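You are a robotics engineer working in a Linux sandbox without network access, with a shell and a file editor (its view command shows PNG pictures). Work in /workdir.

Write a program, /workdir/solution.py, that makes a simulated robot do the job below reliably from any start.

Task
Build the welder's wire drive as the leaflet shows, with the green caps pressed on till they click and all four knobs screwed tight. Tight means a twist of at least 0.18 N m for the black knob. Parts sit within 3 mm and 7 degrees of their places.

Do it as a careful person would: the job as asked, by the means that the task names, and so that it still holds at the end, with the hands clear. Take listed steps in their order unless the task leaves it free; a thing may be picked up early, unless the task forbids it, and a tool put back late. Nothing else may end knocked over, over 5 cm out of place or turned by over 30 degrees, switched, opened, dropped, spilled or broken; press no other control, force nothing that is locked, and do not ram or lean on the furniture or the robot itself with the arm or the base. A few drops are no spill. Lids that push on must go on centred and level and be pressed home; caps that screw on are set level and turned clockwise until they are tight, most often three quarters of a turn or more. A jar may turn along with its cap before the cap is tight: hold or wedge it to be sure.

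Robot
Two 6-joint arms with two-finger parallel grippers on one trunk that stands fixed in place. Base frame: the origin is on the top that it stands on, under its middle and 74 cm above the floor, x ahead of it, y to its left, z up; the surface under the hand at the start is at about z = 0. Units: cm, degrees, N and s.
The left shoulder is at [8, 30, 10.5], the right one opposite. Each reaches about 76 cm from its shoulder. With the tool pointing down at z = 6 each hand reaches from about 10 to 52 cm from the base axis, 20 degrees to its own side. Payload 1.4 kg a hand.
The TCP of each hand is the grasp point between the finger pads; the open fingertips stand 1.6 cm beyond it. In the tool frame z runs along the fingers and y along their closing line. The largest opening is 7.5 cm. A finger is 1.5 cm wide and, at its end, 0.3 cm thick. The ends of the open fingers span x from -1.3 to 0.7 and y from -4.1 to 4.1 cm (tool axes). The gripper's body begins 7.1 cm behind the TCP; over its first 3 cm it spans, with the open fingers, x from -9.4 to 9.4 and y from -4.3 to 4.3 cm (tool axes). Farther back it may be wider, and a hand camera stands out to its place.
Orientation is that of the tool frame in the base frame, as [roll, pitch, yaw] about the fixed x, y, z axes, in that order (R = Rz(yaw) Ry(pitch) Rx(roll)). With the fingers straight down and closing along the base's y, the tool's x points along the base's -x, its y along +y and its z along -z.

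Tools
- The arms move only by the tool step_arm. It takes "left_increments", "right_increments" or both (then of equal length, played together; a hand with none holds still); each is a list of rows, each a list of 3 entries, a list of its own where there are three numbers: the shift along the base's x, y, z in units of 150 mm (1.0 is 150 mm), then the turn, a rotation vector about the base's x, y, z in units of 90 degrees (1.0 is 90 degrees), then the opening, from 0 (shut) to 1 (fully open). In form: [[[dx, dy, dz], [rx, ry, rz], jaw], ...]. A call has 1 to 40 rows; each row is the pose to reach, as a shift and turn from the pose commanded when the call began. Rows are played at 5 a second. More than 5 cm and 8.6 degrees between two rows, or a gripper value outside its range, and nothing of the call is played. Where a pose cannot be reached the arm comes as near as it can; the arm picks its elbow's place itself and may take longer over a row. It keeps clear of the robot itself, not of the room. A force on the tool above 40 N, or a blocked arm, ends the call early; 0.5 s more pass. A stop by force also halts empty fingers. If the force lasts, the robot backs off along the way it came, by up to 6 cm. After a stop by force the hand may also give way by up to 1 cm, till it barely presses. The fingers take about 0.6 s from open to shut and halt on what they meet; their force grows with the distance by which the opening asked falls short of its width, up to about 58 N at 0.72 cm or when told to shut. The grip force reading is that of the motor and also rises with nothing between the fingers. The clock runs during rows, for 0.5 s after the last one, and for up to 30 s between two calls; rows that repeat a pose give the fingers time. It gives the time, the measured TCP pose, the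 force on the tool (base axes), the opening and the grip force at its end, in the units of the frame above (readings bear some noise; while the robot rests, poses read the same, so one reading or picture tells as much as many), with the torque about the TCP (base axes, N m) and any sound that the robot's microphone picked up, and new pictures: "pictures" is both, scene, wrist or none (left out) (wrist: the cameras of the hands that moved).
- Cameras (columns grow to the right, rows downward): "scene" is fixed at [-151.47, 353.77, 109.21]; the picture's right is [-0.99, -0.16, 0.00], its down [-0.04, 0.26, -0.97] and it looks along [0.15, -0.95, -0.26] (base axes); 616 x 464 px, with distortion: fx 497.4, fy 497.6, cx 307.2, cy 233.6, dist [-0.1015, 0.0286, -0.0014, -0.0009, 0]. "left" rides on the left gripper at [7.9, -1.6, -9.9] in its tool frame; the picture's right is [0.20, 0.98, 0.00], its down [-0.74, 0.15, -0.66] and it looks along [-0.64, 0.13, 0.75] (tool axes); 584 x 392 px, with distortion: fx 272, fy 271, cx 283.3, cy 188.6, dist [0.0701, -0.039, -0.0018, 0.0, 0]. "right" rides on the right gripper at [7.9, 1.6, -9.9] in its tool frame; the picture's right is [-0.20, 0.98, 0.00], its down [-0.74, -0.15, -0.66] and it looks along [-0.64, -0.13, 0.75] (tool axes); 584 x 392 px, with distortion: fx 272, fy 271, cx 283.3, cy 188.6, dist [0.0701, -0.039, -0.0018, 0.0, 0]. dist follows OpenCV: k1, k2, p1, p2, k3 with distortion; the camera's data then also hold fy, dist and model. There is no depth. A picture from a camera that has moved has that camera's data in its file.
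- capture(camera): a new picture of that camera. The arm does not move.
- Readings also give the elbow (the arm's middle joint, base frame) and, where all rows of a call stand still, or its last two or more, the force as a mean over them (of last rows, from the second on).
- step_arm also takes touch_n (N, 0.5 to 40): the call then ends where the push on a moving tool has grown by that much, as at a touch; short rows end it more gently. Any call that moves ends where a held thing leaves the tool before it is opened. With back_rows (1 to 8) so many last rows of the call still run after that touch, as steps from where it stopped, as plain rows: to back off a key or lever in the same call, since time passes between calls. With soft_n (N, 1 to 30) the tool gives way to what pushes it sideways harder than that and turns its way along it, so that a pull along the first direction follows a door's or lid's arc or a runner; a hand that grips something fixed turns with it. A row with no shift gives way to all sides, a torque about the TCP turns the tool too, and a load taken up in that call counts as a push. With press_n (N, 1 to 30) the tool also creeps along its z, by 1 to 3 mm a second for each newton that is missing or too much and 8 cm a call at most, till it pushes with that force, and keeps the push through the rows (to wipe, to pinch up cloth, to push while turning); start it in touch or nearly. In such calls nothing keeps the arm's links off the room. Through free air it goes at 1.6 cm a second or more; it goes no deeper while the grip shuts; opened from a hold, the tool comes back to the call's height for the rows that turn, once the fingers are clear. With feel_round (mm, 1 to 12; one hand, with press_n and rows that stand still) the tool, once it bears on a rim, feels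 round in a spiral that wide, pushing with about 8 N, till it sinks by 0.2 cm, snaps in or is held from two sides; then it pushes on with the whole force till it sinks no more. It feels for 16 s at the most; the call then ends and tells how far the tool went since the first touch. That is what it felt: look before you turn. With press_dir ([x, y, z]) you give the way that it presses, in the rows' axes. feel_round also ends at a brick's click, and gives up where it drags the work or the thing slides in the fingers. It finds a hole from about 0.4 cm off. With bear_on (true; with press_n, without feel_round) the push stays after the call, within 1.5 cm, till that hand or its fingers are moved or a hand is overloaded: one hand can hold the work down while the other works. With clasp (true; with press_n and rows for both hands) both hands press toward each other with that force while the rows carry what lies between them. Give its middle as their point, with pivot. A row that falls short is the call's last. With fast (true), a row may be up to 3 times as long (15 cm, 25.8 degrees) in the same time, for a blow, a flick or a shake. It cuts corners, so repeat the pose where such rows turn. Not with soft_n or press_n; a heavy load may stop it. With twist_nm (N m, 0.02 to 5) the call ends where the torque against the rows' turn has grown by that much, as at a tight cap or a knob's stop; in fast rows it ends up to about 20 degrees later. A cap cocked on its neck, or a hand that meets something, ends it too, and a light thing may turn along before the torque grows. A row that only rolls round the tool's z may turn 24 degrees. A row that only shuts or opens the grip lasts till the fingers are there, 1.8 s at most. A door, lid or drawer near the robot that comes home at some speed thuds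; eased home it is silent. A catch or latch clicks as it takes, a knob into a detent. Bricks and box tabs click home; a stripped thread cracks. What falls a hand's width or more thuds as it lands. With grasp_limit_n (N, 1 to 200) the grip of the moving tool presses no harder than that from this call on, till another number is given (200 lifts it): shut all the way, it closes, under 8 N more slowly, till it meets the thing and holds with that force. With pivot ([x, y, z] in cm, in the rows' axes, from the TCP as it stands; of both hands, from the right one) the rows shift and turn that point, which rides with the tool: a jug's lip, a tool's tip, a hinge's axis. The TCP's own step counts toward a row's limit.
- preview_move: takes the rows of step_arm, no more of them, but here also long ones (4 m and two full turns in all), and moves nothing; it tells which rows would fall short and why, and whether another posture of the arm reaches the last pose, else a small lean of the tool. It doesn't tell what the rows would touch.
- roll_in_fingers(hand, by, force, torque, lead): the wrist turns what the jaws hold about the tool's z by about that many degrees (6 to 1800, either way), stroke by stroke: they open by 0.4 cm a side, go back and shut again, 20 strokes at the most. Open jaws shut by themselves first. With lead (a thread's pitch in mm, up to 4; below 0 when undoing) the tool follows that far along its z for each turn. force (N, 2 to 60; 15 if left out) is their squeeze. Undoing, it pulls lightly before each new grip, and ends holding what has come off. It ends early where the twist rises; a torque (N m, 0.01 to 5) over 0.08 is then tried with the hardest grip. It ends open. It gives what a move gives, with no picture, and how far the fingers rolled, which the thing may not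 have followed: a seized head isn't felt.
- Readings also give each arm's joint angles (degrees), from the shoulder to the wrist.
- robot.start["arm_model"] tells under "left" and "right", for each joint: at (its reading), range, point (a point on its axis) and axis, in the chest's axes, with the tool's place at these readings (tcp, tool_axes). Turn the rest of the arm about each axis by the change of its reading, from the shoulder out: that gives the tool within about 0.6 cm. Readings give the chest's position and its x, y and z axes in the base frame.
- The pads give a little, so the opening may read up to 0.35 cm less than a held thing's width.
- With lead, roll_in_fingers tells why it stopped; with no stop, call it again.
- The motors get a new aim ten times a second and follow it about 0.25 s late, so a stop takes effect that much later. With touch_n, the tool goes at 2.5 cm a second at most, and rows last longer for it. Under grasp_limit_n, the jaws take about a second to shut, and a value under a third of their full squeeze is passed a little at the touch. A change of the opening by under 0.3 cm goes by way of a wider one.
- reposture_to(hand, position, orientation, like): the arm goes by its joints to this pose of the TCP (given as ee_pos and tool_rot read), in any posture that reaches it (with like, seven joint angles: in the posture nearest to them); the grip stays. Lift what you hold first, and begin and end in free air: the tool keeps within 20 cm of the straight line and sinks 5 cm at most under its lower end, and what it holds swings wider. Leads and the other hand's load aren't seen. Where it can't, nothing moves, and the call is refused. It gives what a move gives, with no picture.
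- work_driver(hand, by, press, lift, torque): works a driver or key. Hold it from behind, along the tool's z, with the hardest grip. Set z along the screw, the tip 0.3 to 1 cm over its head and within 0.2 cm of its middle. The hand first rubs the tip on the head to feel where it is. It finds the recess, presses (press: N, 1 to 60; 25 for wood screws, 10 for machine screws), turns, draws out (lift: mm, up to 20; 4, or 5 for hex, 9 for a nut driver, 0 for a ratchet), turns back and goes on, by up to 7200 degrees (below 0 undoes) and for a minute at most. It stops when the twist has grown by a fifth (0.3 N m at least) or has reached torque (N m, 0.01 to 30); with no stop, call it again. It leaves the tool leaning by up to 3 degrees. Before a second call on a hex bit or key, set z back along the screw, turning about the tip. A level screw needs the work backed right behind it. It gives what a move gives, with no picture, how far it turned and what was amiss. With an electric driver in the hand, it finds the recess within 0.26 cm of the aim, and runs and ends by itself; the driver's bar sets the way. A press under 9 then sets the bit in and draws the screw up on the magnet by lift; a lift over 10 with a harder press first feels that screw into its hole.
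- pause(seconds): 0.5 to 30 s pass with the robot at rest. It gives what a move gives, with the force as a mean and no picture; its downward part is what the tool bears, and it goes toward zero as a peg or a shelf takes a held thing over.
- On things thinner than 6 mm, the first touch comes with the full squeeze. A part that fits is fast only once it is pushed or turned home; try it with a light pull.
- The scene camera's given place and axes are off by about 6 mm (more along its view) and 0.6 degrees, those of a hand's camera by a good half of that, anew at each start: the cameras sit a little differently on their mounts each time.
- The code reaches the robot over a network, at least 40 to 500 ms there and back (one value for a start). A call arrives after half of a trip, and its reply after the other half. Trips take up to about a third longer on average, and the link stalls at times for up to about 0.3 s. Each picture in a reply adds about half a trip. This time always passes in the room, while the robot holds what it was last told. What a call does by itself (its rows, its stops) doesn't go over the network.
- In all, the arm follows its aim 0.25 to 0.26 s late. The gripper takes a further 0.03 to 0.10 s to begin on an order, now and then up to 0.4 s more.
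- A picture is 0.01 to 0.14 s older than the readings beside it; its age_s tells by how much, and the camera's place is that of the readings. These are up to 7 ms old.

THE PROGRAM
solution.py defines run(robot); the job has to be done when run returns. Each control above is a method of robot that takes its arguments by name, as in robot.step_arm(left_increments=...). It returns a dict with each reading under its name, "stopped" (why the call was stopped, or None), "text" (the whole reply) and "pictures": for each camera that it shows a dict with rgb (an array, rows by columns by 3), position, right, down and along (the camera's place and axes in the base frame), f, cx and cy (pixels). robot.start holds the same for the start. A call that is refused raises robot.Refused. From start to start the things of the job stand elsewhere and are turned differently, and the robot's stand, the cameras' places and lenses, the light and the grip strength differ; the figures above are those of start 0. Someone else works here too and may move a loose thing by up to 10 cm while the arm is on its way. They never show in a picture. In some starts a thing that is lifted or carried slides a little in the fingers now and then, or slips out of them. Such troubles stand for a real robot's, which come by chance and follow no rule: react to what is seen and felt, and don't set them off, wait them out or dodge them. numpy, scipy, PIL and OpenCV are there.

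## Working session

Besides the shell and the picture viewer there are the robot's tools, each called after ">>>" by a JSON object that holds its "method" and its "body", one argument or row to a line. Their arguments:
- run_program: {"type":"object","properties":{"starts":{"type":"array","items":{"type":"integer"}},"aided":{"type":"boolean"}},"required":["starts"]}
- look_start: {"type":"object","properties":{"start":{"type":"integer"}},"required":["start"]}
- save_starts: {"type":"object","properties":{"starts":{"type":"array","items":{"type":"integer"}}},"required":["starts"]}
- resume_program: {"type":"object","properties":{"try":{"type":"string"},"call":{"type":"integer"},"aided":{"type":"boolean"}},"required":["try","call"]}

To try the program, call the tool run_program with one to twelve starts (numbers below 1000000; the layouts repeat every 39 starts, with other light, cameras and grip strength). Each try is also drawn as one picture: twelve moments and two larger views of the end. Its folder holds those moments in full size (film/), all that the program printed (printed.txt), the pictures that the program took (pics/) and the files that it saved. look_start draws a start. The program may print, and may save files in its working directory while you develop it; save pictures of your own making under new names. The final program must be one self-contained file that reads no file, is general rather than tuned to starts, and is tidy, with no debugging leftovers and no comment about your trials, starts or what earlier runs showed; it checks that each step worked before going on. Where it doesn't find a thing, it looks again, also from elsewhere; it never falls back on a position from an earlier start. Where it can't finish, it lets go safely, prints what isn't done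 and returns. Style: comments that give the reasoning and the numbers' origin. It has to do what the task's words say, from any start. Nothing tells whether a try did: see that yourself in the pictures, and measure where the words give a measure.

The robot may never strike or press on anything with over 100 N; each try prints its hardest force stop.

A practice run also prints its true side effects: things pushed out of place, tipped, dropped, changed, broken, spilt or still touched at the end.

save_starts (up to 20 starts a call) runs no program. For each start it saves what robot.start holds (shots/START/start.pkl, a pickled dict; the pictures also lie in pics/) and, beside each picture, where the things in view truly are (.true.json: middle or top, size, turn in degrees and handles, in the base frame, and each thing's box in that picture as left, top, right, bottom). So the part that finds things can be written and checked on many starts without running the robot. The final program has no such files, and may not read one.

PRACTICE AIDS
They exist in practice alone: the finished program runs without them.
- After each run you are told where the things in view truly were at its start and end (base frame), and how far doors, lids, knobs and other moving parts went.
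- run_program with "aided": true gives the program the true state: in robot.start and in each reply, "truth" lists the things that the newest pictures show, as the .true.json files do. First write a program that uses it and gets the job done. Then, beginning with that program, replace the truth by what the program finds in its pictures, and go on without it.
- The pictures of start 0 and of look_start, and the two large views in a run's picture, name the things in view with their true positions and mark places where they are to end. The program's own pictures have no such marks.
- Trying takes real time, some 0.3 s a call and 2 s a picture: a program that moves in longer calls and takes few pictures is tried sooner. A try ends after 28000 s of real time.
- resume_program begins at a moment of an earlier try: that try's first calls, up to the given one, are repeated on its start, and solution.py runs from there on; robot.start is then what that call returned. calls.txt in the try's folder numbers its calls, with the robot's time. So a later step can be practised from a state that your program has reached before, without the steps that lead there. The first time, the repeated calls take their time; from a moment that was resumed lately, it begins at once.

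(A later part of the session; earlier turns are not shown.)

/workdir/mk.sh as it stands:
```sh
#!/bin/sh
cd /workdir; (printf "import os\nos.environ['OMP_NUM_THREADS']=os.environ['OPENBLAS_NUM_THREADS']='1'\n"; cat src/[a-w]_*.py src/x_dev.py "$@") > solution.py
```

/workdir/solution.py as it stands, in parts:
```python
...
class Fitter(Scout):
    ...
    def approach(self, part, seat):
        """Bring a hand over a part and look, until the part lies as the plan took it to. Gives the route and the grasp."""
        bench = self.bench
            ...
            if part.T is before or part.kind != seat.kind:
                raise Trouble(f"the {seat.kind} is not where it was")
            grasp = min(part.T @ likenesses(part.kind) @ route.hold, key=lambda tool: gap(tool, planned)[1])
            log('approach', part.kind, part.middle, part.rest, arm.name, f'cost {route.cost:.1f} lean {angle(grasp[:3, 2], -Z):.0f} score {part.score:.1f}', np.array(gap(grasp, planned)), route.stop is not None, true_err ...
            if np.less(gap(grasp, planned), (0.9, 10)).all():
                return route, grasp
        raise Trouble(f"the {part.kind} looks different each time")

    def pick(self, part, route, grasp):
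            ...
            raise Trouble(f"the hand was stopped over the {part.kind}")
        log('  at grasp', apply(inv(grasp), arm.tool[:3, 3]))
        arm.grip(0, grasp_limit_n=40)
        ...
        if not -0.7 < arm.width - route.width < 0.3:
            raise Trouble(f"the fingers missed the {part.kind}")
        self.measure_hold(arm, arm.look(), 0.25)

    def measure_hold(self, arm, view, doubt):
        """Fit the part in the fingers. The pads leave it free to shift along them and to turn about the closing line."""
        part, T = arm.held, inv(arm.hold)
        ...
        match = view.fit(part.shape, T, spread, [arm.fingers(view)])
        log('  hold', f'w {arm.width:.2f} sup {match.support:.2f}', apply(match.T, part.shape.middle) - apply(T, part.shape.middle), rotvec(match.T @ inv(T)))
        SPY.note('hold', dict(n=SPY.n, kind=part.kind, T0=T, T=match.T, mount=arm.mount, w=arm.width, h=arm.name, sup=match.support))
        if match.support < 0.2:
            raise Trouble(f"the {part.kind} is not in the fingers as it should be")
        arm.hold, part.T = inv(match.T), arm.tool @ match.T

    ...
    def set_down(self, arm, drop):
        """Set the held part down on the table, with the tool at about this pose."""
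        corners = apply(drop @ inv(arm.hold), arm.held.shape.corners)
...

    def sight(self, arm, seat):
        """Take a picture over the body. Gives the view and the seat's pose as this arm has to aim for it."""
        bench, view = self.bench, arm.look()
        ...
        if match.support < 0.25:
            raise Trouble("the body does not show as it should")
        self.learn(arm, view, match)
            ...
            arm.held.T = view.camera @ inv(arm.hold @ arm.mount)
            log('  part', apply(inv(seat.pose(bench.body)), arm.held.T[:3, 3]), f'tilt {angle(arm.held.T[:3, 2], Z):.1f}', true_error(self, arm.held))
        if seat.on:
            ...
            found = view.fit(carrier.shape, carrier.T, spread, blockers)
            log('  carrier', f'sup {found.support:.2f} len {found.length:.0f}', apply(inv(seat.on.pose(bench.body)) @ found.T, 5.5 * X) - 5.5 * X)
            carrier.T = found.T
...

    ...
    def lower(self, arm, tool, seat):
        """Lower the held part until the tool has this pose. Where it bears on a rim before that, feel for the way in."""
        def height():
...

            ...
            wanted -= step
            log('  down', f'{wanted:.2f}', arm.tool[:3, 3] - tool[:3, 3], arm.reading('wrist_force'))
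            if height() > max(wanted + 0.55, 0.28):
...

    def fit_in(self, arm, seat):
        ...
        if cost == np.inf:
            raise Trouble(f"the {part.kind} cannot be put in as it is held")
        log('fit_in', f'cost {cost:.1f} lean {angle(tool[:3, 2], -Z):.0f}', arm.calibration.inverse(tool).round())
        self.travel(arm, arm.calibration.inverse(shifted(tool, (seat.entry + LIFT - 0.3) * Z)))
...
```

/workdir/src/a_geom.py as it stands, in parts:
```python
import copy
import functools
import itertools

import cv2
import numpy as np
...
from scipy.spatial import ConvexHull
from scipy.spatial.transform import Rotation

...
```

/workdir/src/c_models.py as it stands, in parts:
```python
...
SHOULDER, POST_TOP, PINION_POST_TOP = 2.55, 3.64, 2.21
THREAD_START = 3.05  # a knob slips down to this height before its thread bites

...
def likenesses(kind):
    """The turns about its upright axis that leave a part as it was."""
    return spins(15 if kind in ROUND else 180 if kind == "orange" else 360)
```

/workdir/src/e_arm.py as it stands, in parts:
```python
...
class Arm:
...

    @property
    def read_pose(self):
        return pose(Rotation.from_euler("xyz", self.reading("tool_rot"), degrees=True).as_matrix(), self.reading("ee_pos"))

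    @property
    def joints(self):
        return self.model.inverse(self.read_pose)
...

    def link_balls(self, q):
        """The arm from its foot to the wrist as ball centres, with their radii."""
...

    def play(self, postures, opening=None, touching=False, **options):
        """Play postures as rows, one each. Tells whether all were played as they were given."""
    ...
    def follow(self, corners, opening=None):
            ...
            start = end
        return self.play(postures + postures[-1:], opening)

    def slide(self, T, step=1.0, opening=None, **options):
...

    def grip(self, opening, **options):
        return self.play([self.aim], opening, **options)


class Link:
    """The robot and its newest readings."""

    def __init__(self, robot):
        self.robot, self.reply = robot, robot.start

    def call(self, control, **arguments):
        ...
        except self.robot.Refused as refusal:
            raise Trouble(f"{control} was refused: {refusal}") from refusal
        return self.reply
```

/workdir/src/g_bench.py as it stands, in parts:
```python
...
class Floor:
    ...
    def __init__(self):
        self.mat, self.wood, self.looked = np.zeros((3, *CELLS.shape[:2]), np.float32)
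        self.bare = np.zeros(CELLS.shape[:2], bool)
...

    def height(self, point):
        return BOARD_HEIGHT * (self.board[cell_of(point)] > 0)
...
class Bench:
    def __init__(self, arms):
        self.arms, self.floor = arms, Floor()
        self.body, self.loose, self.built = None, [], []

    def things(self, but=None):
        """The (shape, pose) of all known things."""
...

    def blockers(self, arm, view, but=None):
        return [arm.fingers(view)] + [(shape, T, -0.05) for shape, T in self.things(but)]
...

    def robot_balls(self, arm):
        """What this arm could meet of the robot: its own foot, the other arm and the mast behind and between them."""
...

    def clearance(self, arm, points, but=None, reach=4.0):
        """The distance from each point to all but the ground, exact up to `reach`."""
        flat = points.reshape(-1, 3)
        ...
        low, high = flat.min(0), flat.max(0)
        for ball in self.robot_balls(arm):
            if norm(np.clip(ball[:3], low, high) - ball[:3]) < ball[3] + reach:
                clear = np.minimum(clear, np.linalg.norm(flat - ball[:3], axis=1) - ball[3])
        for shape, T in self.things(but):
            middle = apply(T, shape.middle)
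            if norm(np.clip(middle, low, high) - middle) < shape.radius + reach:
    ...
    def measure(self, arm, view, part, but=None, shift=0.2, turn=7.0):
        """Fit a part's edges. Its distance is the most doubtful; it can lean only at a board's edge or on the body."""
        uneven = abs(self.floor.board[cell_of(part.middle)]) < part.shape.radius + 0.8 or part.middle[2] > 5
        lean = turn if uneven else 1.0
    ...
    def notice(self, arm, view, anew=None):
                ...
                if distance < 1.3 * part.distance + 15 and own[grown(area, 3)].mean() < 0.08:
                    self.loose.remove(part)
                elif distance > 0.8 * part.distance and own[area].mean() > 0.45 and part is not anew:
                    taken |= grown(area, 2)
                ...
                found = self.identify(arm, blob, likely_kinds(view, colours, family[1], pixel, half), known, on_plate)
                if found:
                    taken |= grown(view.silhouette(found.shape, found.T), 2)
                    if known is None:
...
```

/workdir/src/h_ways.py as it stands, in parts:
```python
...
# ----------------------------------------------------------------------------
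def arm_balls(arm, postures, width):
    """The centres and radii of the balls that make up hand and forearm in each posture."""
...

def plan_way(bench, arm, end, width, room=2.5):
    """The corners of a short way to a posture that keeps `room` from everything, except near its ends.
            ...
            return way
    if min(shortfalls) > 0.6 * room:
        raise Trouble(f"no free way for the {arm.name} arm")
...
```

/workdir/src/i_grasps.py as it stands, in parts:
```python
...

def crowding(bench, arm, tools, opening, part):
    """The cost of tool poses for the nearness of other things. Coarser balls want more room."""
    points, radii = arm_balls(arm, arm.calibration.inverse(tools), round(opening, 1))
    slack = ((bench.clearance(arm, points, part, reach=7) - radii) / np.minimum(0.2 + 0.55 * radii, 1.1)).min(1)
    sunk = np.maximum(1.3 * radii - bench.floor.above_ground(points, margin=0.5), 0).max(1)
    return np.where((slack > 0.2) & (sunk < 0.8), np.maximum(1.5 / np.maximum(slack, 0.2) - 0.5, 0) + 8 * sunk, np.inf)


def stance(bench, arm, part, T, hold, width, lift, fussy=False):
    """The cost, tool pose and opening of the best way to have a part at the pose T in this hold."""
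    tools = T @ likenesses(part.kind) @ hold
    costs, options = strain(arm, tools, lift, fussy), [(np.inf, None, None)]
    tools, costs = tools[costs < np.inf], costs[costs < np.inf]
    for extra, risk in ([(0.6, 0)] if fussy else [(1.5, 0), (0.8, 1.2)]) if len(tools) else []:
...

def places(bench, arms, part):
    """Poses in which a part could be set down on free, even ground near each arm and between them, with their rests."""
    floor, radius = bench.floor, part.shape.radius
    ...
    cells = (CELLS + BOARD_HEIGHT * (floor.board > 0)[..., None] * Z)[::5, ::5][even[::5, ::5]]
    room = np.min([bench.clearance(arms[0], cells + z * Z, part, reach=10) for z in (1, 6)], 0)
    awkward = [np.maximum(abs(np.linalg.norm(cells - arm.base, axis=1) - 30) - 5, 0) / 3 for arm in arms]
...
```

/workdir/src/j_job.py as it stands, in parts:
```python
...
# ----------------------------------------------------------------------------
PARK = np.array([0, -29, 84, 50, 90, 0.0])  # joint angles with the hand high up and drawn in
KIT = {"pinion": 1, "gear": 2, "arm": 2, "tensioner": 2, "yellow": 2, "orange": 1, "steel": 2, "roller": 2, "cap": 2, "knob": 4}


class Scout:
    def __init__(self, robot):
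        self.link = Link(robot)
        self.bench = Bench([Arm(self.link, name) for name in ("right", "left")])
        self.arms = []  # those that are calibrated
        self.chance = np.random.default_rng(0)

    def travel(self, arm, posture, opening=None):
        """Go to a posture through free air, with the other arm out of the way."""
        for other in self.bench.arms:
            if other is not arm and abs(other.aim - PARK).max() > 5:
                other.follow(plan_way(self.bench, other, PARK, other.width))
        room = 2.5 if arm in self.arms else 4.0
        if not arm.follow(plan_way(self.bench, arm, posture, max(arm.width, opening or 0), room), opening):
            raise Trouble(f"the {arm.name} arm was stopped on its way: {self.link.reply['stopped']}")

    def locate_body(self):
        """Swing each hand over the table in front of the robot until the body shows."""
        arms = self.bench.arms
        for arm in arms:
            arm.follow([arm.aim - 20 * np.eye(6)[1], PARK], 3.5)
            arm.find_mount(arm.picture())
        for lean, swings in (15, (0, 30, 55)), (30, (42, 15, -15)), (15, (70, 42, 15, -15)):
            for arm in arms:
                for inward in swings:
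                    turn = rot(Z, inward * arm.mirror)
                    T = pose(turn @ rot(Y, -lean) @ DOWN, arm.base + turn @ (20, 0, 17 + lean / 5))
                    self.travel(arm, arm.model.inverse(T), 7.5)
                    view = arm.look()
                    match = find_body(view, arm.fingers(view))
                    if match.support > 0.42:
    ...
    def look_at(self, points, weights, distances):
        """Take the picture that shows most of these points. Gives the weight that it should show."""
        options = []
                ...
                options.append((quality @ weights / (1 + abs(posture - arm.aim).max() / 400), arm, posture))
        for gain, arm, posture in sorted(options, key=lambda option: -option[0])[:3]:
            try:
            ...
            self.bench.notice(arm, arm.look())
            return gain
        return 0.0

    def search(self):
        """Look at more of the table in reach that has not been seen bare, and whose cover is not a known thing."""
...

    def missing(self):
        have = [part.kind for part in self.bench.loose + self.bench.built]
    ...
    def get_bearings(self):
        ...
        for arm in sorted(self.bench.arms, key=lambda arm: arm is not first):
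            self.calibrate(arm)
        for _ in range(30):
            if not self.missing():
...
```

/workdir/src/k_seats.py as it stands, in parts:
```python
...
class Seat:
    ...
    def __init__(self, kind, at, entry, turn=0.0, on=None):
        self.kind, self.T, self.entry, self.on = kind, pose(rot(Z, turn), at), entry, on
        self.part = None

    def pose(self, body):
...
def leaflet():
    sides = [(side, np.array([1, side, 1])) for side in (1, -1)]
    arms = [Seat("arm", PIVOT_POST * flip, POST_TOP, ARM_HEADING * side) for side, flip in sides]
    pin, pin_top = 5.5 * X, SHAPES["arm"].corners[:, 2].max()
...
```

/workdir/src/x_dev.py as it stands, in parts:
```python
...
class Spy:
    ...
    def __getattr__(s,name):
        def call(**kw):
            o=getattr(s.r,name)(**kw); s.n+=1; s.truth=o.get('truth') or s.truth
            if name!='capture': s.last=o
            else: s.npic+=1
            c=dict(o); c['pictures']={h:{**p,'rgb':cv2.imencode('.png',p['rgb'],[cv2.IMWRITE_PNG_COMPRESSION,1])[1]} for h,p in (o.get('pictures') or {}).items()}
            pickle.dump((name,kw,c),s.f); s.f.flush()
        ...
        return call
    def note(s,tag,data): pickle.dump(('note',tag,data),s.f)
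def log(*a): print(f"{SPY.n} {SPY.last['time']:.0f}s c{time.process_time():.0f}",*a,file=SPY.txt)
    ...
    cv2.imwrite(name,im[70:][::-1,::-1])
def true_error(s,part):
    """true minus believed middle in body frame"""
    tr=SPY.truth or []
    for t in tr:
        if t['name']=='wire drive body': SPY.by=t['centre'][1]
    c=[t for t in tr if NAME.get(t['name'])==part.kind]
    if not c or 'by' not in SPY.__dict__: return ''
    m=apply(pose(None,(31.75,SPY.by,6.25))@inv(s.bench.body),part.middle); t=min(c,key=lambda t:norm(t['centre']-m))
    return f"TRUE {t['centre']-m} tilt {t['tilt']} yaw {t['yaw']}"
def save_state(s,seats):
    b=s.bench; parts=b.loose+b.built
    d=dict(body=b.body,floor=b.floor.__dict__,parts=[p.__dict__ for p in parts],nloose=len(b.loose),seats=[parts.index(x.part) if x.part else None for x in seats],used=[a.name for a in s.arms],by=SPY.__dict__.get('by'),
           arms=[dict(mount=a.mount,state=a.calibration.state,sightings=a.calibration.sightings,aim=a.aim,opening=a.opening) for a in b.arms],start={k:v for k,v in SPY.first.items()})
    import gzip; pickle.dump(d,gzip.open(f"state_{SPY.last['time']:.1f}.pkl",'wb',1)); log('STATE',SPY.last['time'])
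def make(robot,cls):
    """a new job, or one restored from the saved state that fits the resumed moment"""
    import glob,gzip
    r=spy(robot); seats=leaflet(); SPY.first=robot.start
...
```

View /workdir/pics/m.png

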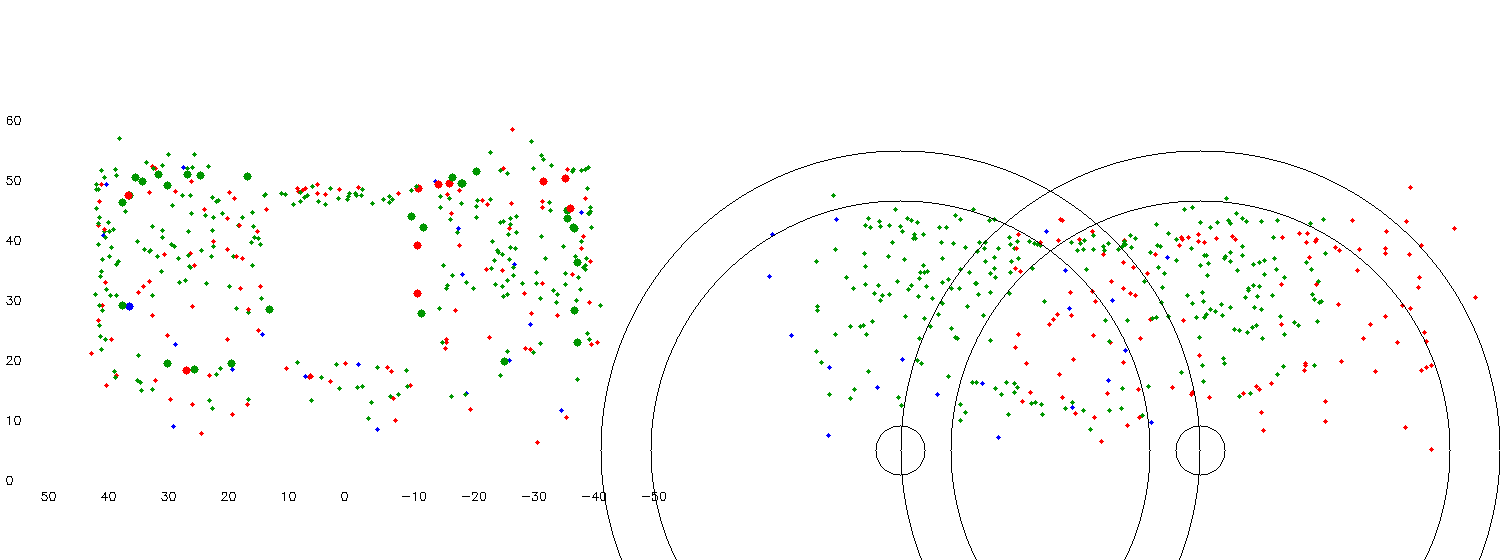

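```bash
cd /workdir && cp -r src src_013 && python3 - <<'E'
from ed import *
# ---- models
sub('c_models.py','''THREAD_START = 3.05  # a knob slips down to this height before its thread bites''','''THREAD_START, THREAD_END = 3.08, 2.36  # a knob slips down to the first height and is tight at the second''')
# ---- arm
cut('e_arm.py','    def link_balls','    def play(','''    def balls(self, q, width, as_read=False):
        """The centres and radii of balls that make up the arm: one for its foot, five for the upper arm, then the rest."""
        frames = self.model.frames(q if as_read else q + self.calibration.offsets)
        stand, tool = (np.eye(4), self.model.forward(q)) if as_read else (self.calibration.stand, self.calibration.forward(q))
        joints = np.stack([apply(stand @ frames[n], self.model.points[n]) for n in range(5)], -2)
        along, hand = np.r_[0, np.arange(1, 3, 0.2), 3, 3.5, 4], hand_balls(width, self.mirror)
        links = np.maximum(1 - abs(along[:, None] - np.arange(5)), 0) @ joints
        radii = np.interp(along, (0, 1, 1.2, 2.8, 3), (5.3, 4.8, 3.4, 3.2, 4.0))
        return np.concatenate([links, apply(tool, hand[:, :3])], -2), np.r_[radii, hand[:, 3]]

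''')
sub('e_arm.py','''        return self.play(postures + postures[-1:], opening)
''','''        return self.play(postures + postures[-1:] * max(5 - len(postures), 1), opening)
''')
sub('e_arm.py','''    def grip(self, opening, **options):
        return self.play([self.aim], opening, **options)
''','''    def raised(self, q, height):
        """The posture with the tool lifted from the shoulder, which no limit of the wrist can hinder."""
        return q - np.degrees(height / norm(self.model.forward(q)[:2, 3] - self.model.base[:2])) * np.eye(6)[1]

    def grip(self, opening, **options):
        return self.play([self.aim], opening, **options)
''')
sub('e_arm.py','''        self.robot, self.reply = robot, robot.start
''','''        self.robot, self.reply, self.clicks = robot, robot.start, 0
''')
sub('e_arm.py','''from refusal
        return self.reply''','''from refusal
        self.clicks += bool(re.search("heard:.*(snap|click)", self.reply["text"]))
        return self.reply''')
sub('e_arm.py','''"""The robot and its newest readings."""''','''"""The robot, its newest readings, and the number of clicks that it has heard."""''')
sub('a_geom.py','import itertools\n','import itertools\nimport re\n')
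# ---- bench
cut('g_bench.py','    def robot_balls','    def clearance','')
sub('g_bench.py','def clearance(self, arm, points','def clearance(self, points')
sub('g_bench.py','to all but the ground, exact','to all but the ground and the robot, exact')
cut('g_bench.py','        for ball in self.robot_balls','        for shape, T in self.things(but):\n            middle','')
sub('g_bench.py','''self.body, self.loose, self.built = None, [], []
''','''self.body, self.loose, self.built = None, [], []
        self.mishaps = []  # tool poses at which something went wrong
''')
sub('g_bench.py','''        self.mat, self.wood, self.looked = np.zeros((3,''','''        self.mat, self.wood, self.looked, self.hunch = np.zeros((4,''')
sub('g_bench.py','''    def height(self, point):''','''    def suspect(self, point):
        """Something has gone from there, so the table round it is worth a new look."""
        near = np.exp(-(np.linalg.norm((CELLS - point)[..., :2], axis=2) / 14) ** 2)
        self.hunch = self.hunch / 2 + near
        self.looked *= np.where(near > 0.05, 0, 0.7)

    def height(self, point):''')
sub('g_bench.py','''                    self.loose.remove(part)
                elif''','''                    self.lose(part)
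                elif''')
sub('g_bench.py','''    def blockers(self, arm''','''    def lose(self, part):
        if part in self.loose:
            self.loose.remove(part)
        self.floor.suspect(part.middle)

    def blockers(self, arm''')
sub('g_bench.py','''                if found:
                    taken''','''                if found and all(norm(found.middle - part.middle) > 1.5 for part in self.built):
                    taken''')
sub('f_find.py','''    @property
    def rest(self):''','''    @property
    def on_body(self):
        return self.middle[2] > PLATE_HEIGHT - 1

    @property
    def rest(self):''')
sub('g_bench.py','or part.middle[2] > 5','or part.on_body')
# ---- ways
cut('h_ways.py','def arm_balls','def plan_way','''PARK = np.array([0, -29, 84, 50, 90, 0.0])  # joint angles with the hand high up and drawn in
FOREARM = 8  # the number of the first ball beyond the elbow


@functools.lru_cache(maxsize=None)
def trunk_balls(other):
    """The beam between the arms, the mast behind it and the other arm, which is parked whenever this one works."""
    beam, mast = grid([2.5, 5], np.arange(-35, 36, 5), [0])[:, :, 0].reshape(-1, 3), grid([-2], [0], np.arange(3, 60, 4))[0, 0]
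    points, radii = other.balls(PARK, 7, as_read=True)
    return np.vstack([beam, mast, points[radii > 1]]), np.r_[[4.8] * len(beam), [3.7] * len(mast), radii[radii > 1] + 1.5]


def own_room(bench, arm, postures, width):
    """The clearance from the rest of the robot, which it guards by its readings. The sizes are fitted to its refusals."""
    points, radii = arm.balls(postures, width, as_read=True)
    trunk, sizes = trunk_balls(bench.arms[arm is bench.arms[0]])
    rest = np.hstack([points[:, :4], np.broadcast_to(trunk, (len(points), *trunk.shape))])
    moving = np.r_[FOREARM:14, 14:len(radii) - 17:3, -17:0]  # a third of the fine finger balls will do
    apart = np.array([cdist(one[moving], other) for one, other in zip(points, rest)])
    return (apart - radii[moving, None] - np.r_[radii[:4], sizes]).min((1, 2))


def free_room(bench, arm, postures, width):
    """The least clearance of the arm, and of what it holds, in each posture."""
    points, radii = arm.balls(postures, round(width))
    points, radii = points[:, FOREARM:], radii[FOREARM:]
    if arm.held:
        load = apply(arm.calibration.forward(postures) @ inv(arm.hold), arm.held.shape.corners[::5])
        points, radii = np.hstack([points, load]), np.r_[radii, np.zeros(load.shape[1])]
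    room = np.minimum(bench.clearance(points, reach=8), bench.floor.above_ground(points)) - radii
    return np.minimum(room.min(1), own_room(bench, arm, postures, round(width)) + 1)


''')
sub('a_geom.py','from scipy.spatial.transform','from scipy.spatial.distance import cdist\nfrom scipy.spatial.transform')
sub('h_ways.py','if min(shortfalls) > 0.6 * room:','if min(shortfalls) > 0.6 * room and end is not PARK:')
# ---- grasps
cut('i_grasps.py','def crowding','def stance','''def crowding(bench, arm, tools, opening, part):
    """The cost of tool poses for the nearness of other things, and of poses that went wrong. Coarser balls want more room."""
    postures = arm.calibration.inverse(tools)
    points, radii = arm.balls(postures, round(opening, 1))
    points, radii = points[:, FOREARM:], radii[FOREARM:]
    slack = ((bench.clearance(points, part, reach=7) - radii) / np.minimum(0.2 + 0.55 * radii, 1.1)).min(1)
    slack = np.minimum(slack, own_room(bench, arm, postures, round(opening)) + 0.5)
    sunk = np.maximum(1.3 * radii - bench.floor.above_ground(points, margin=0.5), 0).max(1)
    shy = sum(5 * np.exp(-np.sum(((tools - tool) * [1.6, 1.6, 1.6, 0.3]) ** 2, (1, 2))) for tool in bench.mishaps)
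    return np.where((slack > 0.2) & (sunk < 0.8), np.maximum(1.5 / np.maximum(slack, 0.2) - 0.5, 0) + 8 * sunk + shy, np.inf)


''')
sub('i_grasps.py','bench.clearance(arms[0], cells','bench.clearance(cells')
sub('i_grasps.py','''def places(bench''','''def stroke(bench, arms, knob, opening):
    """The arm that can turn a knob farthest in one go, and its tool poses, clockwise. Far out, a slight lean helps."""
    # With the tips 3.25 cm above the plate, the pads cover the knob's ribs all its way down.
    pinch, options = apply(bench.body, apply(inv(bench.body), knob.middle) * [1, 1, 0] + 3.65 * Z), []
    for arm, lean in itertools.product(arms, (0, 2, 4, 6)):
        tools = pose(rot(unit(np.cross(pinch - arm.base, Z)), lean), pinch) @ spins(-8, -360) @ pose(DOWN, (TIP - 0.4) * Z)
        free = arm.model.margin(arm.calibration.inverse(tools)) > 3
        if free.any():
            free &= crowding(bench, arm, tools, opening - 0.4, knob) < np.inf
            order = np.roll(np.arange(len(free)), -np.argmin(free))
            longest = max(np.split(order, np.flatnonzero(~free[order])), key=len)[1:]
            options.append((len(longest) * (1 - lean / 9), arm, tools[longest]))
    merit, arm, tools = max(options, key=lambda option: option[0], default=(0, None, None))
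    if merit < 2.5:
        raise Trouble("no hand can turn the knob")
    return arm, tools


def places(bench''')
# ---- scout
cut('j_job.py','PARK = ','KIT = ','')
cut('j_job.py','    def search(self)','    def missing','''    def search(self, kind=None, distances=(26, 42)):
        """Take a picture of where an unknown part, or one of that kind, most likely is."""
        bench, floor = self.bench, self.bench.floor
        reach = np.min([np.linalg.norm(CELLS - arm.base, axis=2) for arm in self.arms], 0)
        beside = np.linalg.norm(CELLS - bench.body[:3, 3], axis=2)
        # A small patch that looks covered is likely a part which has so far shown badly. So is a look-alike seen from afar.
        odd = floor.unknown & (patches(floor.unknown)[1] * CELL ** 2 < 40)
        for part in bench.loose:
            if kind in FAMILY[part.kind][1] and (part.distance > 22 or part.kind == kind):
                odd |= cells_round(part.middle + circle(1.5, 0))
        open_ground = floor.unknown * np.exp(-np.maximum(floor.blocked, 0) / 12) + (floor.hunch + 0.02) * (floor.blocked < 2)
        interest = (np.where(odd, 6 / (1 + floor.looked / 2) ** 3, open_ground / (1 + floor.looked) ** 3)
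                    * (reach < 72) * (CELLS[..., 0] > 0) / (1 + (beside / 50) ** 12))
        interest = (interest * ~cells_round(apply(bench.body, HOUSING.solids[0])))[::3, ::3]
        wanted = interest > 0.01 * interest.max()
        self.look_at(CELLS[::3, ::3][wanted] + Z, interest[wanted], distances)

''')
sub('j_job.py','''            self.calibrate(arm)
        for _ in range(30):''','''            if norm(arm.base - self.bench.body[:3, 3]) < 62 or arm is first:  # from farther off it could not see the body well
                self.calibrate(arm)
        if not self.arms:
            raise Trouble("no hand sees the drive's body well enough")
        for _ in range(18):''')
sub('j_job.py',''' Gives the weight that it should show."""''','''"""''')
sub('j_job.py','for gain, arm, posture in sorted','for _, arm, posture in sorted')
sub('j_job.py','''            return gain
        return 0.0
''','''            return
''')
# ---- seats
sub('k_seats.py','''        self.part = None
''','''        self.part, self.done = None, False
''')
sub('k_seats.py','''    arms = [Seat("arm", PIVOT_POST * flip, POST_TOP, ARM_HEADING * side)''','''    # The stops leave an arm 2 degrees of play each way. Set back a little, it leaves room for its roller.
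    arms = [Seat("arm", PIVOT_POST * flip, POST_TOP, (ARM_HEADING + 1) * side)''')
E
cat > src/l_fitter.py <<'E'


# ----------------------------------------------------------------------------
# Handling the parts.
# ----------------------------------------------------------------------------
LIFT = 1.2  # a part waits this far above its post or frame
GRIP = 40  # N; at this the pads slip on a knob at about 0.4 N m, which spares its thread
KNOB_OPENING = 3.7


class Fitter(Scout):
    def route(self, part, seat):
        return Route(self.bench, self.arms, part, seat.pose(self.bench.body), seat.entry + LIFT)

    @contextlib.contextmanager
    def attempt(self, tool):
        """If the work inside goes wrong, later plans shy away from this tool pose."""
        try:
            yield
        except Trouble:
            self.bench.mishaps.append(tool)
            raise

    def approach(self, part, seat, route):
        """Bring a hand over a part and look, until the part lies as the plan took it to. Gives the route and the grasp."""
        bench = self.bench
        for _ in range(4):
            if route.cost == np.inf:
                raise Trouble(f"there is no way to take the {part.kind}")
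            arm, before, planned = route.arm, part.T, part.T @ route.hold
            with self.attempt(planned):
                self.travel(arm, arm.calibration.inverse(backed(planned, HOVER)), route.opening)
                view = arm.look()
                if part.on_body:
                    match = bench.measure(arm, view, part)
                    part.T = match.T if match.support > 0.3 else before
                else:
                    bench.notice(arm, view, anew=part)
                if part.T is before or part.kind != seat.kind:
                    raise Trouble(f"the {seat.kind} is not where it was")
            grasp = min(part.T @ likenesses(part.kind) @ route.hold, key=lambda tool: gap(tool, planned)[1])
            log('approach', part.kind, part.middle, part.rest, arm.name, f'cost {route.cost:.1f} lean {angle(grasp[:3, 2], -Z):.0f} score {part.score:.1f}', np.array(gap(grasp, planned)), route.stop is not None, true_error(self, part))
            if np.less(gap(grasp, planned), (0.9, 10)).all():
                return route, grasp
            route = self.route(part, seat)
        raise Trouble(f"the {part.kind} looks different each time")

    def pick(self, part, route, grasp):
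        arm = route.arm
        reached = arm.reach(backed(grasp, 1.8), 0.25) and arm.slide(grasp) and gap(arm.tool, grasp)[0] < 0.7 and arm.reach(grasp, 0.12, 2)
        log('  at grasp', apply(inv(grasp), arm.tool[:3, 3]))
        if reached:
            arm.grip(0, grasp_limit_n=GRIP)
        if not reached or not -0.7 < arm.width - route.width < 0.3:
            arm.grip(route.opening)
            arm.slide(backed(grasp, HOVER))
            raise Trouble(f"the fingers missed the {part.kind}")
        arm.held, arm.hold = part, inv(part.T) @ grasp
        self.bench.loose.remove(part)
        arm.slide(shifted(grasp, max(PLATE_HEIGHT + POST_TOP + 0.6 - part.T[2, 3], 1.5) * Z) if part.on_body
                  else shifted(backed(grasp, HOVER - 1.5), 1.5 * Z))
        self.measure_hold(arm, arm.look(), 0.25)

    def measure_hold(self, arm, view, doubt):
        """Fit the part in the fingers. The pads leave it free to shift along them and to turn about the closing line."""
        part, T = arm.held, inv(arm.hold)
        view, matches = view.seen_from(arm.mount), []
        for slid in doubt, 0.5:
            spin = np.r_[0, 0, 0, 30 * slid * T[:3, 2] * (part.kind in ROUND)]
            spread = np.c_[spread_of((slid, 0.04, slid), (1.5, 30 * slid, 1.5)), spin]
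            matches.append(view.fit(part.shape, T, spread, [arm.fingers(view)]))
        match = matches[matches[1].support > matches[0].support + 0.07]
        log('  hold', f'w {arm.width:.2f} sup {matches[0].support:.2f} {matches[1].support:.2f}', apply(match.T, part.shape.middle) - apply(T, part.shape.middle), rotvec(match.T @ inv(T)))
        SPY.note('hold', dict(n=SPY.n, kind=part.kind, T0=T, T=match.T, mount=arm.mount, w=arm.width, h=arm.name, sup=match.support))
        if match.support < 0.2 or arm.width < 0.5:
            raise Trouble(f"the {part.kind} is not in the fingers as it should be")
        arm.hold, part.T = inv(match.T), arm.tool @ match.T

    def let_go(self, arm, away, extra=0.8):
        part, tool = arm.held, arm.tool
        part.T, arm.held = tool @ inv(arm.hold), None
        self.bench.loose.append(part)
        arm.slide(tool)  # or the hand would spring to its command as it opens
        arm.grip(arm.width + extra)
        for _ in range(3):
            if arm.slide(shifted(tool, away), 0.8) and gap(arm.tool, shifted(tool, away))[0] < 0.8:
                break
        arm.follow([arm.raised(arm.aim, 2)])

    def set_down(self, arm, drop):
        """Set the held part down on the table, with the tool at about this pose."""
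        with self.attempt(drop):
            self.travel(arm, arm.calibration.inverse(shifted(drop, 3 * Z)))
        with contextlib.suppress(Trouble):
            self.measure_hold(arm, arm.look(), 0.15)
        corners = apply(drop @ inv(arm.hold), arm.held.shape.corners)
        drop = shifted(drop, (self.bench.floor.height(corners.mean(0)) - corners[:, 2].min()) * Z)
        arm.reach(shifted(drop, Z), 0.3)
        arm.slide(shifted(drop, -0.3 * Z), 0.4, touching=True)
        log('  set down', (arm.tool @ inv(arm.hold))[:3, 3], arm.tool[:3, 3] - drop[:3, 3], arm.reading('wrist_force'))
        self.let_go(arm, -3 * drop[:3, 2], 1.5)

    def put_away(self, arm):
        """Get a part that cannot be put in as it is held back onto the table."""
        part = arm.held
        poses, numbers = places(self.bench, [arm], part)
        options = [stance(self.bench, arm, part, T, arm.hold, arm.width, 3) for T in poses]
        for n in np.argsort([option[0] + HOP * bool(number) for option, number in zip(options, numbers)])[:4]:
            if arm.held and options[n][0] < np.inf:
                with contextlib.suppress(Trouble):
                    self.set_down(arm, options[n][1])

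    def sight(self, arm, seat):
        """Take a picture over the body. Gives the view and the seat's pose as this arm has to aim for it."""
        bench, view = self.bench, arm.look()
        load = []
        if arm.held:
            self.measure_hold(arm, view, 0.15)
            load = [(arm.held.shape, arm.held.T, 0.1)]
        blockers = [arm.fingers(view)] + [(part.shape, part.T, 0.1) for part in bench.built + bench.loose if part.on_body] + load
        match = view.fit(BODY, bench.body, spread_of(0.2, 0.5, bench.body[:3, 3] - view.eye), blockers)
        log('  body', f'sup {match.support:.2f}', seat.pose(match.T)[:3, 3] - seat.pose(bench.body)[:3, 3], rotvec(match.T @ inv(bench.body)))
        if match.support < 0.25:
            raise Trouble("the body does not show as it should")
        self.learn(arm, view, match)
        if arm.held:
            arm.held.T = view.camera @ inv(arm.hold @ arm.mount)
            log('  part', apply(inv(seat.pose(bench.body)), arm.held.T[:3, 3]), f'tilt {angle(arm.held.T[:3, 2], Z):.1f}', true_error(self, arm.held))
        if seat.on:
            carrier = seat.on.part
            spread = spread_of((0.02, 0.02, 0.01), (0.1, 0.1, 1.5), carrier.middle - carrier.T[:3, 3])
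            others = [thing for thing in bench.blockers(arm, view, carrier)]
            found = view.fit(carrier.shape, carrier.T, spread, others + load)
            log('  carrier', f'sup {found.support:.2f} len {found.length:.0f}', apply(inv(seat.on.pose(bench.body)) @ found.T, 5.5 * X) - 5.5 * X)
            carrier.T = found.T
        SPY.note('sight', dict(n=SPY.n, camera=view.camera, mount=arm.mount, w=arm.width, h=arm.name, body=bench.body, seat=(seat.kind, seat.pose(bench.body)), held=arm.held and arm.held.T, built=[(p.kind, p.T) for p in bench.built]))
        return view, arm.tool @ arm.mount @ inv(view.camera) @ seat.pose(bench.body)

    def lower(self, arm, tool, seat):
        """Lower the held part until the tool has this pose. Where it bears on a rim before that, feel for the way in."""
        def height():
            return arm.tool[2, 3] - tool[2, 3]

        arm.reach(shifted(tool, (seat.entry + 0.4) * Z), 0.07)
        log('  above', arm.tool[:3, 3] - tool[:3, 3])
        # Once on its pin, a pressure roller is drawn back, or it might come to sit on the steel roller's rim.
        wanted, feels, aside = height(), 0, 0.35 * self.bench.body[:3, 0] * (seat.kind == "roller")
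        while wanted > 0:
            if aside.any() and height() < seat.entry - 0.4:
                arm.shift(aside)
                aside = 0 * aside
            step = 1.2 if wanted > 1.0 else wanted + 0.4
            arm.shift(-step * Z)
            wanted -= step
            log('  down', f'{wanted:.2f}', arm.tool[:3, 3] - tool[:3, 3], arm.reading('wrist_force'))
            if height() > max(wanted + 0.55, 0.28):
                feels += 1
                if feels > 3 or not arm.feel(20 if seat.kind == "cap" else 8):
                    return False
                log('  felt', arm.tool[:3, 3] - tool[:3, 3], arm.reading('wrist_force'), rotvec(arm.tool @ inv(tool)))
                wanted = max(height(), 0.01)
                arm.slide(pose(tool[:3, :3], arm.tool[:3, 3]), touching=True)
        return True

    def press_home(self, arm, clicks):
        """Push until a click is heard. The arm gives way by a cm for each 6 N, so this ends at 30 N."""
        start = arm.calibration.forward(arm.aim)
        for _ in range(5):
            if self.link.clicks > clicks or not arm.shift(-Z):
                break
        arm.slide(start, touching=True)
        return self.link.clicks > clicks

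    def fit_in(self, arm, seat):
        """Take the held part to its seat, put it in, and look whether it sits right."""
        bench, part, clicks = self.bench, arm.held, self.link.clicks
        lift = seat.entry + LIFT
        cost, tool, _ = stance(bench, arm, part, shifted(seat.pose(bench.body), 0.3 * Z), arm.hold, arm.width, lift - 0.4, fussy=True)
        if cost == np.inf:
            raise Trouble(f"the {part.kind} cannot be put in as it is held")
        log('fit_in', f'cost {cost:.1f} lean {angle(tool[:3, 2], -Z):.0f}', arm.calibration.inverse(tool).round())
        with self.attempt(tool):
            self.travel(arm, arm.calibration.inverse(shifted(tool, (lift - 0.3) * Z)))
            for _ in range(3):
                tool = nearest(part.kind, self.sight(arm, seat)[1], arm.tool @ inv(arm.hold)) @ arm.hold
                if self.lower(arm, tool, seat) and (seat.kind != "cap" or self.press_home(arm, clicks)):
                    self.sight(arm, seat)
                    if seat.kind == "cap" or gap(part.T, seat.pose(bench.body))[0] < 0.45:
                        break
                arm.shift(2 * Z, 1)
                arm.reach(shifted(tool, lift * Z), 0.3)
            else:
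                raise Trouble(f"the {part.kind} does not go in")
            self.let_go(arm, min(lift, 2.5) * Z)
            self.check(arm, part, seat)
        bench.loose.remove(part)
        bench.built.append(part)
        seat.part, seat.done = part, seat.kind != "knob"

    def check(self, arm, part, seat):
        """Look whether a part sits in its seat. Across the line of sight a picture tells that to a millimetre."""
        view, _ = self.sight(arm, seat)
        goal = part.T = nearest(part.kind, seat.pose(self.bench.body), part.T)
        match = self.bench.measure(arm, view, part, shift=0.15, turn=5)
        off = norm(np.cross(apply(match.T, part.shape.middle) - part.middle, unit(part.middle - view.eye)))
        turn = gap(match.T, nearest(part.kind, goal, match.T))[1]
        log('  RESULT', part.kind, f'sup {match.support:.2f} off {off:.2f} turn {turn:.1f}', true_error(self, part))
        if match.support < 0.2 or off > 0.25 or turn > 7:
            part.T = match.T
            raise Trouble(f"the {part.kind} does not sit right")

    def tighten(self, seat):
        """Screw a knob down, stroke by stroke, until it stands a twist of about 0.3 N m."""
        def lag():
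            """How far the hand's roll trails its command: 0.7 degrees for friction, and 1 more for each 0.13 N m."""
            return rotvec(arm.model.forward(arm.joints) @ inv(arm.model.forward(arm.aim)))[2]

        def stands_twist():
            for n in range(1, 7):
                arm.slide(turned(tools[0], rot(Z, -3.5 * n), tools[0][:3, 3]), touching=True)
                log('    twist', f'{lag():.1f}', arm.reading('torque')[2], arm.reading('finger_force'))
                if lag() > 3.0 or lag() < 1.2:
                    break
            return lag() > 3.0

        arm, tools = stroke(self.bench, self.arms, seat.part, KNOB_OPENING)
        log('tighten', arm.name, 8 * len(tools), f'lean {angle(tools[0][:3, 2], -Z):.0f}')
        self.travel(arm, arm.raised(arm.calibration.inverse(tools[0]), 2.8), KNOB_OPENING)
        self.sight(arm, seat)
        # A command 0.5 cm too low pushes with 3 N, so that the thread bites.
        back, forth = arm.calibration.inverse(tools), arm.calibration.inverse(shifted(tools, -0.5 * Z))
        arm.follow([back[0]])
        arm.reach(tools[0])
        turns, stiff, tight = 0, False, False
        while turns < 10 and not tight:  # the thread has about six turns
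            arm.grip(0, grasp_limit_n=GRIP if turns < 7.5 else 1.5 * GRIP)
            if abs(arm.width - 2.6) > 0.4:
                break
            tight = stiff and stands_twist()
            if not tight:
                begin = np.argmin(abs(back[:, 5] - arm.aim[5]))
                stiff = not arm.play(forth[begin:], touching=True, twist_nm=0.3) or lag() > 1.4
            end = np.argmin(abs(back[:, 5] - arm.joints[5]))
            turns += end / 45
            log('   stroke', f'{turns:.2f} lag {lag():.1f}', arm.tool[:3, 3] - tools[end][:3, 3], arm.reading('wrist_force'), arm.reading('torque')[2])
            arm.slide(arm.tool)
            arm.grip(KNOB_OPENING)
            if not tight:
                arm.play(back[end::-1])
        arm.follow([arm.raised(arm.aim, 4)], KNOB_OPENING)
        if not tight:
            raise Trouble("the knob does not get tight")
        seat.T[2, 3] = THREAD_END
        self.check(arm, seat.part, seat)
        seat.done = True
E
cat > src/m_run.py <<'E'


# ----------------------------------------------------------------------------
# The job.
# ----------------------------------------------------------------------------
class Job(Fitter):
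    def __init__(self, robot):
        super().__init__(robot)
        self.seats = leaflet()

    def fetchable(self, kind):
        """The loose parts of a kind, searched for if none is known. One that lies on the body has to come off first."""
        for n in range(40):
            parts = [part for part in self.bench.loose if part.kind == kind]
            if parts:
                return [part for part in parts if part.on_body] or parts
            log('search', kind)
            self.search(kind, (18, 30) if n % 2 else (24, 40))
        return []

    def advance(self, parts, seats):
        """Bring one of these parts to one of these seats, or a stop nearer to it."""
        options = [(self.route(part, seat), part, seat) for part in parts for seat in seats]
        route, part, seat = min(options, key=lambda option: option[0].cost + HOP * option[1].failures)
        try:
            if route.cost == np.inf:
                around = part.middle + np.vstack([circle(radius, 0) for radius in (0, 4, 8)])
                self.look_at(around, np.ones(len(around)), (18, 34))
            route, grasp = self.approach(part, seat, route)
            with self.attempt(grasp):
                self.pick(part, route, grasp)
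        except Trouble:
            part.failures += 1
            if part.failures % 3 == 0:  # it may never have been there; if it is, a search finds it again
                self.bench.lose(part)
            raise
        if route.stop is None:
            self.fit_in(route.arm, seat)
        else:
            self.set_down(route.arm, route.drop)

    def empty_hands(self):
        for arm in self.arms:
            if arm.held:
                arm.grip(0)
                if arm.width > 0.5:
                    self.put_away(arm)
                else:
                    arm.held.T = arm.tool @ inv(arm.hold)
                    log('LOST', arm.held.kind, arm.held.middle)
                    self.bench.lose(arm.held)
                    arm.held = None

    def do_step(self, seats):
        """Fill the seats of one of the leaflet's steps, which are all of a kind."""
        for _ in range(12 * len(seats)):
            open_seats = [seat for seat in seats if not seat.done]
            if not open_seats:
                return
            save_state(self)
            unscrewed = [seat for seat in open_seats if seat.part]
            parts = [] if unscrewed else self.fetchable(seats[0].kind)
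            if not unscrewed and not parts:
                raise Trouble(f"no {seats[0].kind} can be found")
            try:
                if unscrewed:
                    self.tighten(unscrewed[0])
                else:
                    self.advance(parts, open_seats)
            except Trouble as trouble:
                log('TROUBLE', trouble)
                self.empty_hands()
        if not all(seat.done for seat in seats):
            raise Trouble(f"too much went wrong with a {seats[0].kind}")

    def build(self):
        if self.bench.body is None:
            self.get_bearings()
        log('SURVEY', [a.name for a in self.arms], self.missing(), len(self.bench.loose), SPY.npic)
        for _, seats in itertools.groupby(self.seats, key=lambda seat: seat.kind):
            self.do_step(list(seats))

    def withdraw(self):
        self.empty_hands()
        for arm in self.bench.arms:
            self.travel(arm, PARK)
E
python3 - <<'E'
from ed import *
sub('a_geom.py','import copy\n','import contextlib\nimport copy\n')
sub('c_models.py','''    return spins(15 if kind in ROUND else 180 if kind == "orange" else 360)
''','''    return spins(15 if kind in ROUND else 180 if kind == "orange" else 360)


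def nearest(kind, goal, T):
    """Of all poses in which such a part is at the goal, that nearest to T."""
    if kind in ROUND:
        return pose(swing(T[:3, 2], goal[:3, 2]) @ T[:3, :3], goal[:3, 3])
    return min(goal @ likenesses(kind), key=lambda like: gap(like, T)[1])
''')
cut('x_dev.py','def true_error',None,'''def true_error(s,part):
    """true minus believed middle in body frame"""
    tr=SPY.truth or []
    c=[t for t in tr if NAME.get(t['name'])==part.kind]
    if not c or 'by' not in SPY.__dict__: return ''
    m=apply(pose(None,(31.75,SPY.by,6.25))@inv(s.bench.body),part.middle); t=min(c,key=lambda t:norm(t['centre']-m))
    return f"TRUE {t['centre']-m} tilt {t['tilt']} yaw {t['yaw']}" if norm(t['centre']-m)<4 else ''
def save_state(s):
    b=s.bench; parts=b.loose+b.built; SPY.pace()
    d=dict(body=b.body,floor=b.floor.__dict__,parts=[p.__dict__ for p in parts],nloose=len(b.loose),seats=[(parts.index(x.part) if x.part else None,x.done,x.T) for x in s.seats],used=[a.name for a in s.arms],by=SPY.__dict__.get('by'),mishaps=b.mishaps,n=SPY.n,
           arms=[dict(mount=a.mount,state=a.calibration.state,sightings=a.calibration.sightings,aim=a.aim,opening=a.opening) for a in b.arms],start={k:v for k,v in SPY.first.items()})
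    d['start']['pictures']={h:d['start']['pictures'][h] for h in ('left','right')}
    import gzip; pickle.dump(d,gzip.open(f"state_{SPY.last['time']:.1f}.pkl",'wb',1)); log('STATE',SPY.last['time'])
def restore(s,d):
    b=s.bench; b.body=d['body']; b.floor.__dict__.update(d['floor']); parts=[Part('gear',None) for p in d['parts']]; b.mishaps=d['mishaps']
    for p,x in zip(parts,d['parts']): p.__dict__.update(x)
    b.loose,b.built=parts[:d['nloose']],parts[d['nloose']:]
    for x,(n,done,T) in zip(s.seats,d['seats']): x.part,x.done,x.T=None if n is None else parts[n],done,T
    for a,x in zip(b.arms,d['arms']): a.mount,a.aim,a.opening=x['mount'],x['aim'],x['opening']; a.calibration.sightings=x['sightings']; a.calibration.adopt(x['state'])
    s.arms=[a for n in d['used'] for a in b.arms if a.name==n]
def make(robot,cls):
    """a new job, or one restored from the saved state that fits the resumed moment"""
    import glob,gzip
    r=spy(robot); SPY.first=robot.start
    if robot.start['time']<1: return cls(r)
    now=robot.start; F=glob.glob(f"../*_{os.getcwd().split('_')[-1]}/state_{now['time']:.1f}.pkl"); d=pickle.load(gzip.open(max(F,key=os.path.getmtime))); r.start=SPY.first=d['start']; s=cls(r); s.link.reply=now; SPY.note('first',d['start'])
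    if d['by'] is not None: SPY.by=d['by']
    restore(s,d); return s
''')
sub('x_dev.py','''s.truth=o.get('truth') or s.truth
''','''s.truth=o.get('truth') or s.truth
            for t in o.get('truth') or []:
                if t['name']=='wire drive body': s.by=t['centre'][1]
''')
sub('x_dev.py','''    def note(s,tag''','''    def pace(s):
        s.t0=s.__dict__.get('t0',time.time())
        if s.last['time']-s.r.start['time']>LIMIT or open('log.txt').read().count('TROUBLE')>TROUBLES: raise RuntimeError('dev limit')
    def note(s,tag''')
E
cat > src/x_full.py <<'E'
LIMIT,TROUBLES=2300,12
def run(robot):
    s=make(robot,Job)
    try: s.build(); print('ALL DONE')
    except Exception as e: log(traceback.format_exc()); print('EXC',e)
    save_map(s.bench); log('END',sum(x.done for x in s.seats)); s.withdraw()
E
cat > t21.py <<'E'
from dev import *
from multiprocessing import Pool
cv2.setNumThreads(1)
def survey(run):
    calls,notes=rec(run); s=Scout(Fake(calls[0][2])); b=s.bench
    for _,tag,d in notes:
        if tag!='notice': continue
        if d['built']: break
        s.link.reply=[c[2] for c in calls[:d['n']+1] if c[0]!='capture'][-1]; b.body=d['body']
        for a,st in zip(b.arms,d['stands']): a.calibration.stand=st; a.aim=a.joints
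        a=[a for a in b.arms if a.name==d['h']][0]; a.mount=d['mount']; p=pic_of(calls[d['n']]); v=View(p,d['camera']); b.notice(a,v)
    return s
def one(run):
    s=survey(run); b=s.bench; out=[run+str(s.missing())]; arms=[a for a in b.arms if norm(a.base-b.body[:3,3])<62]
    for a in b.arms: a.aim=PARK
    for seat in leaflet():
        G=seat.pose(b.body); t0=time.process_time()
        P=[p for p in b.loose if p.kind==seat.kind]
        if P:
            p=min(P,key=lambda p:norm(p.middle-G[:3,3])); line=f'{seat.kind:9s} {p.middle} r{p.rest}'; worst=0
            for hop in range(4):
                r=Route(b,arms,p,G,seat.entry+LIFT); worst=max(worst,r.cost)
                if r.cost==np.inf: line+=f' NONE {r.costs[0].min():.1f} {r.costs[1].min():.1f}'; break
                line+=f' | {r.arm.name[0]} c{r.cost:.1f} lean{angle((p.T@r.hold)[:3,2],-Z):.0f} pitch{angle(r.hold[:3,2],-Z):.0f} w{r.width}'
                if r.stop is None: break
                p.T=r.stop; line+=f' ->{p.middle.round()[:2]}r{p.rest}'
            b.loose.remove(p)
            if worst>11: out.append(line+f' {time.process_time()-t0:.1f}s')
        seat.part=Part(seat.kind,G); b.built.append(seat.part)
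        if seat.kind=='knob':
            try: a,T=stroke(b,arms,seat.part,KNOB_OPENING); out[0]+=f' {a.name[0]}{len(T)*8}/{angle(T[0][:3,2],-Z):.0f}'
            except Trouble: out[0]+=' NOSTROKE'
    return '\n'.join(out)
if __name__=='__main__': print('\n'.join(Pool(2).map(one,runs(*sys.argv[1:]),1)))
E
time python3 t21.py '011_start[016789]' 012_start2 008_start23 008_start5 008_start18 2>&1 | tail -40
```

```text
multiprocessing.pool.RemoteTraceback: 
"""
Traceback (most recent call last):
  File "/workdir/t21.py", line 14, in one
    s=survey(run); b=s.bench; out=[run+str(s.missing())]; arms=[a for a in b.arms if norm(a.base-b.body[:3,3])<62]
  File "/workdir/t21.py", line 5, in survey
    calls,notes=rec(run); s=Scout(Fake(calls[0][2])); b=s.bench
                ~~~^^^^^
  File "/workdir/dev.py", line 62, in rec
    f=open(f'/workdir/runs/{run}/rec.pkl','rb'); calls=[]; notes=[]
FileNotFoundError: [Errno 2] No such file or directory: '/workdir/runs/008_start23/rec.pkl'
"""

The above exception was the direct cause of the following exception:

Traceback (most recent call last):
  File "/workdir/t21.py", line 34, in <module>
    if __name__=='__main__': print('\n'.join(Pool(2).map(one,runs(*sys.argv[1:]),1)))
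                                             ~~~~~~~~~~~^^^^^^^^^^^^^^^^^^^^^^^^^^^
FileNotFoundError: [Errno 2] No such file or directory: '/workdir/runs/008_start23/rec.pkl'
real	1m29.561s
user	2m38.457s
sys	0m0.601s
```

```bash
cd /workdir && time python3 t21.py '011_start[01678]' 012_start2 2>&1 | tail -40
```

```text
011_start0[] l248/0 l248/0 l248/0 l248/0
gear      [8.68 9.44 0.53] r0 NONE 0.6 inf 1.4s
011_start1[] l248/0 l240/0 l240/0 r240/2
yellow    [50.17 30.28  0.44] r2 | l c17.0 lean9 pitch98 w4.0 ->[ 8. 56.]r2 | l c11.9 lean37 pitch52 w4.0 ->[ 8. 56.]r0 | l c3.2 lean0 pitch0 w1.2 0.6s
knob      [50.6  38.11  1.56] r1 | l c12.4 lean8 pitch98 w2.8 ->[18. 52.]r1 | l c9.6 lean37 pitch52 w2.8 ->[ 8. 56.]r0 | l c2.6 lean0 pitch0 w2.8 0.8s
011_start6['roller', 'knob'] l248/0 l240/0 l240/0 r248/4
011_start7[] r248/0 r248/0 l240/4 r240/0
orange    [ 48.34 -25.63   0.51] r1 | r c18.3 lean15 pitch105 w3.0 ->[ 40. -28.]r1 | r c12.5 lean37 pitch52 w3.0 ->[ 40. -28.]r0 | r c3.4 lean0 pitch0 w1.2 0.6s
011_start8[] l240/0 r240/0 l248/0 r240/0
yellow    [ 26.92 -14.63   1.83] r0 | l c15.5 lean8 pitch22 w4.0 ->[18. 52.]r0 | l c3.3 lean0 pitch0 w1.2 0.8s
orange    [ 40.33 -40.17   0.64] r1 | r c17.6 lean33 pitch60 w3.0 ->[ 36. -32.]r0 | r c3.9 lean8 pitch8 w1.2 0.6s
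012_start2['steel', 'roller', 'knob'] r248/0 r248/0 r248/0 r240/0
yellow    [ 50.3  -46.69   0.98] r2 | r c16.4 lean31 pitch60 w4.0 ->[  8. -62.]r0 | r c3.2 lean0 pitch0 w1.2 0.4s
real	0m58.901s
user	1m54.717s
sys	0m0.508s
```

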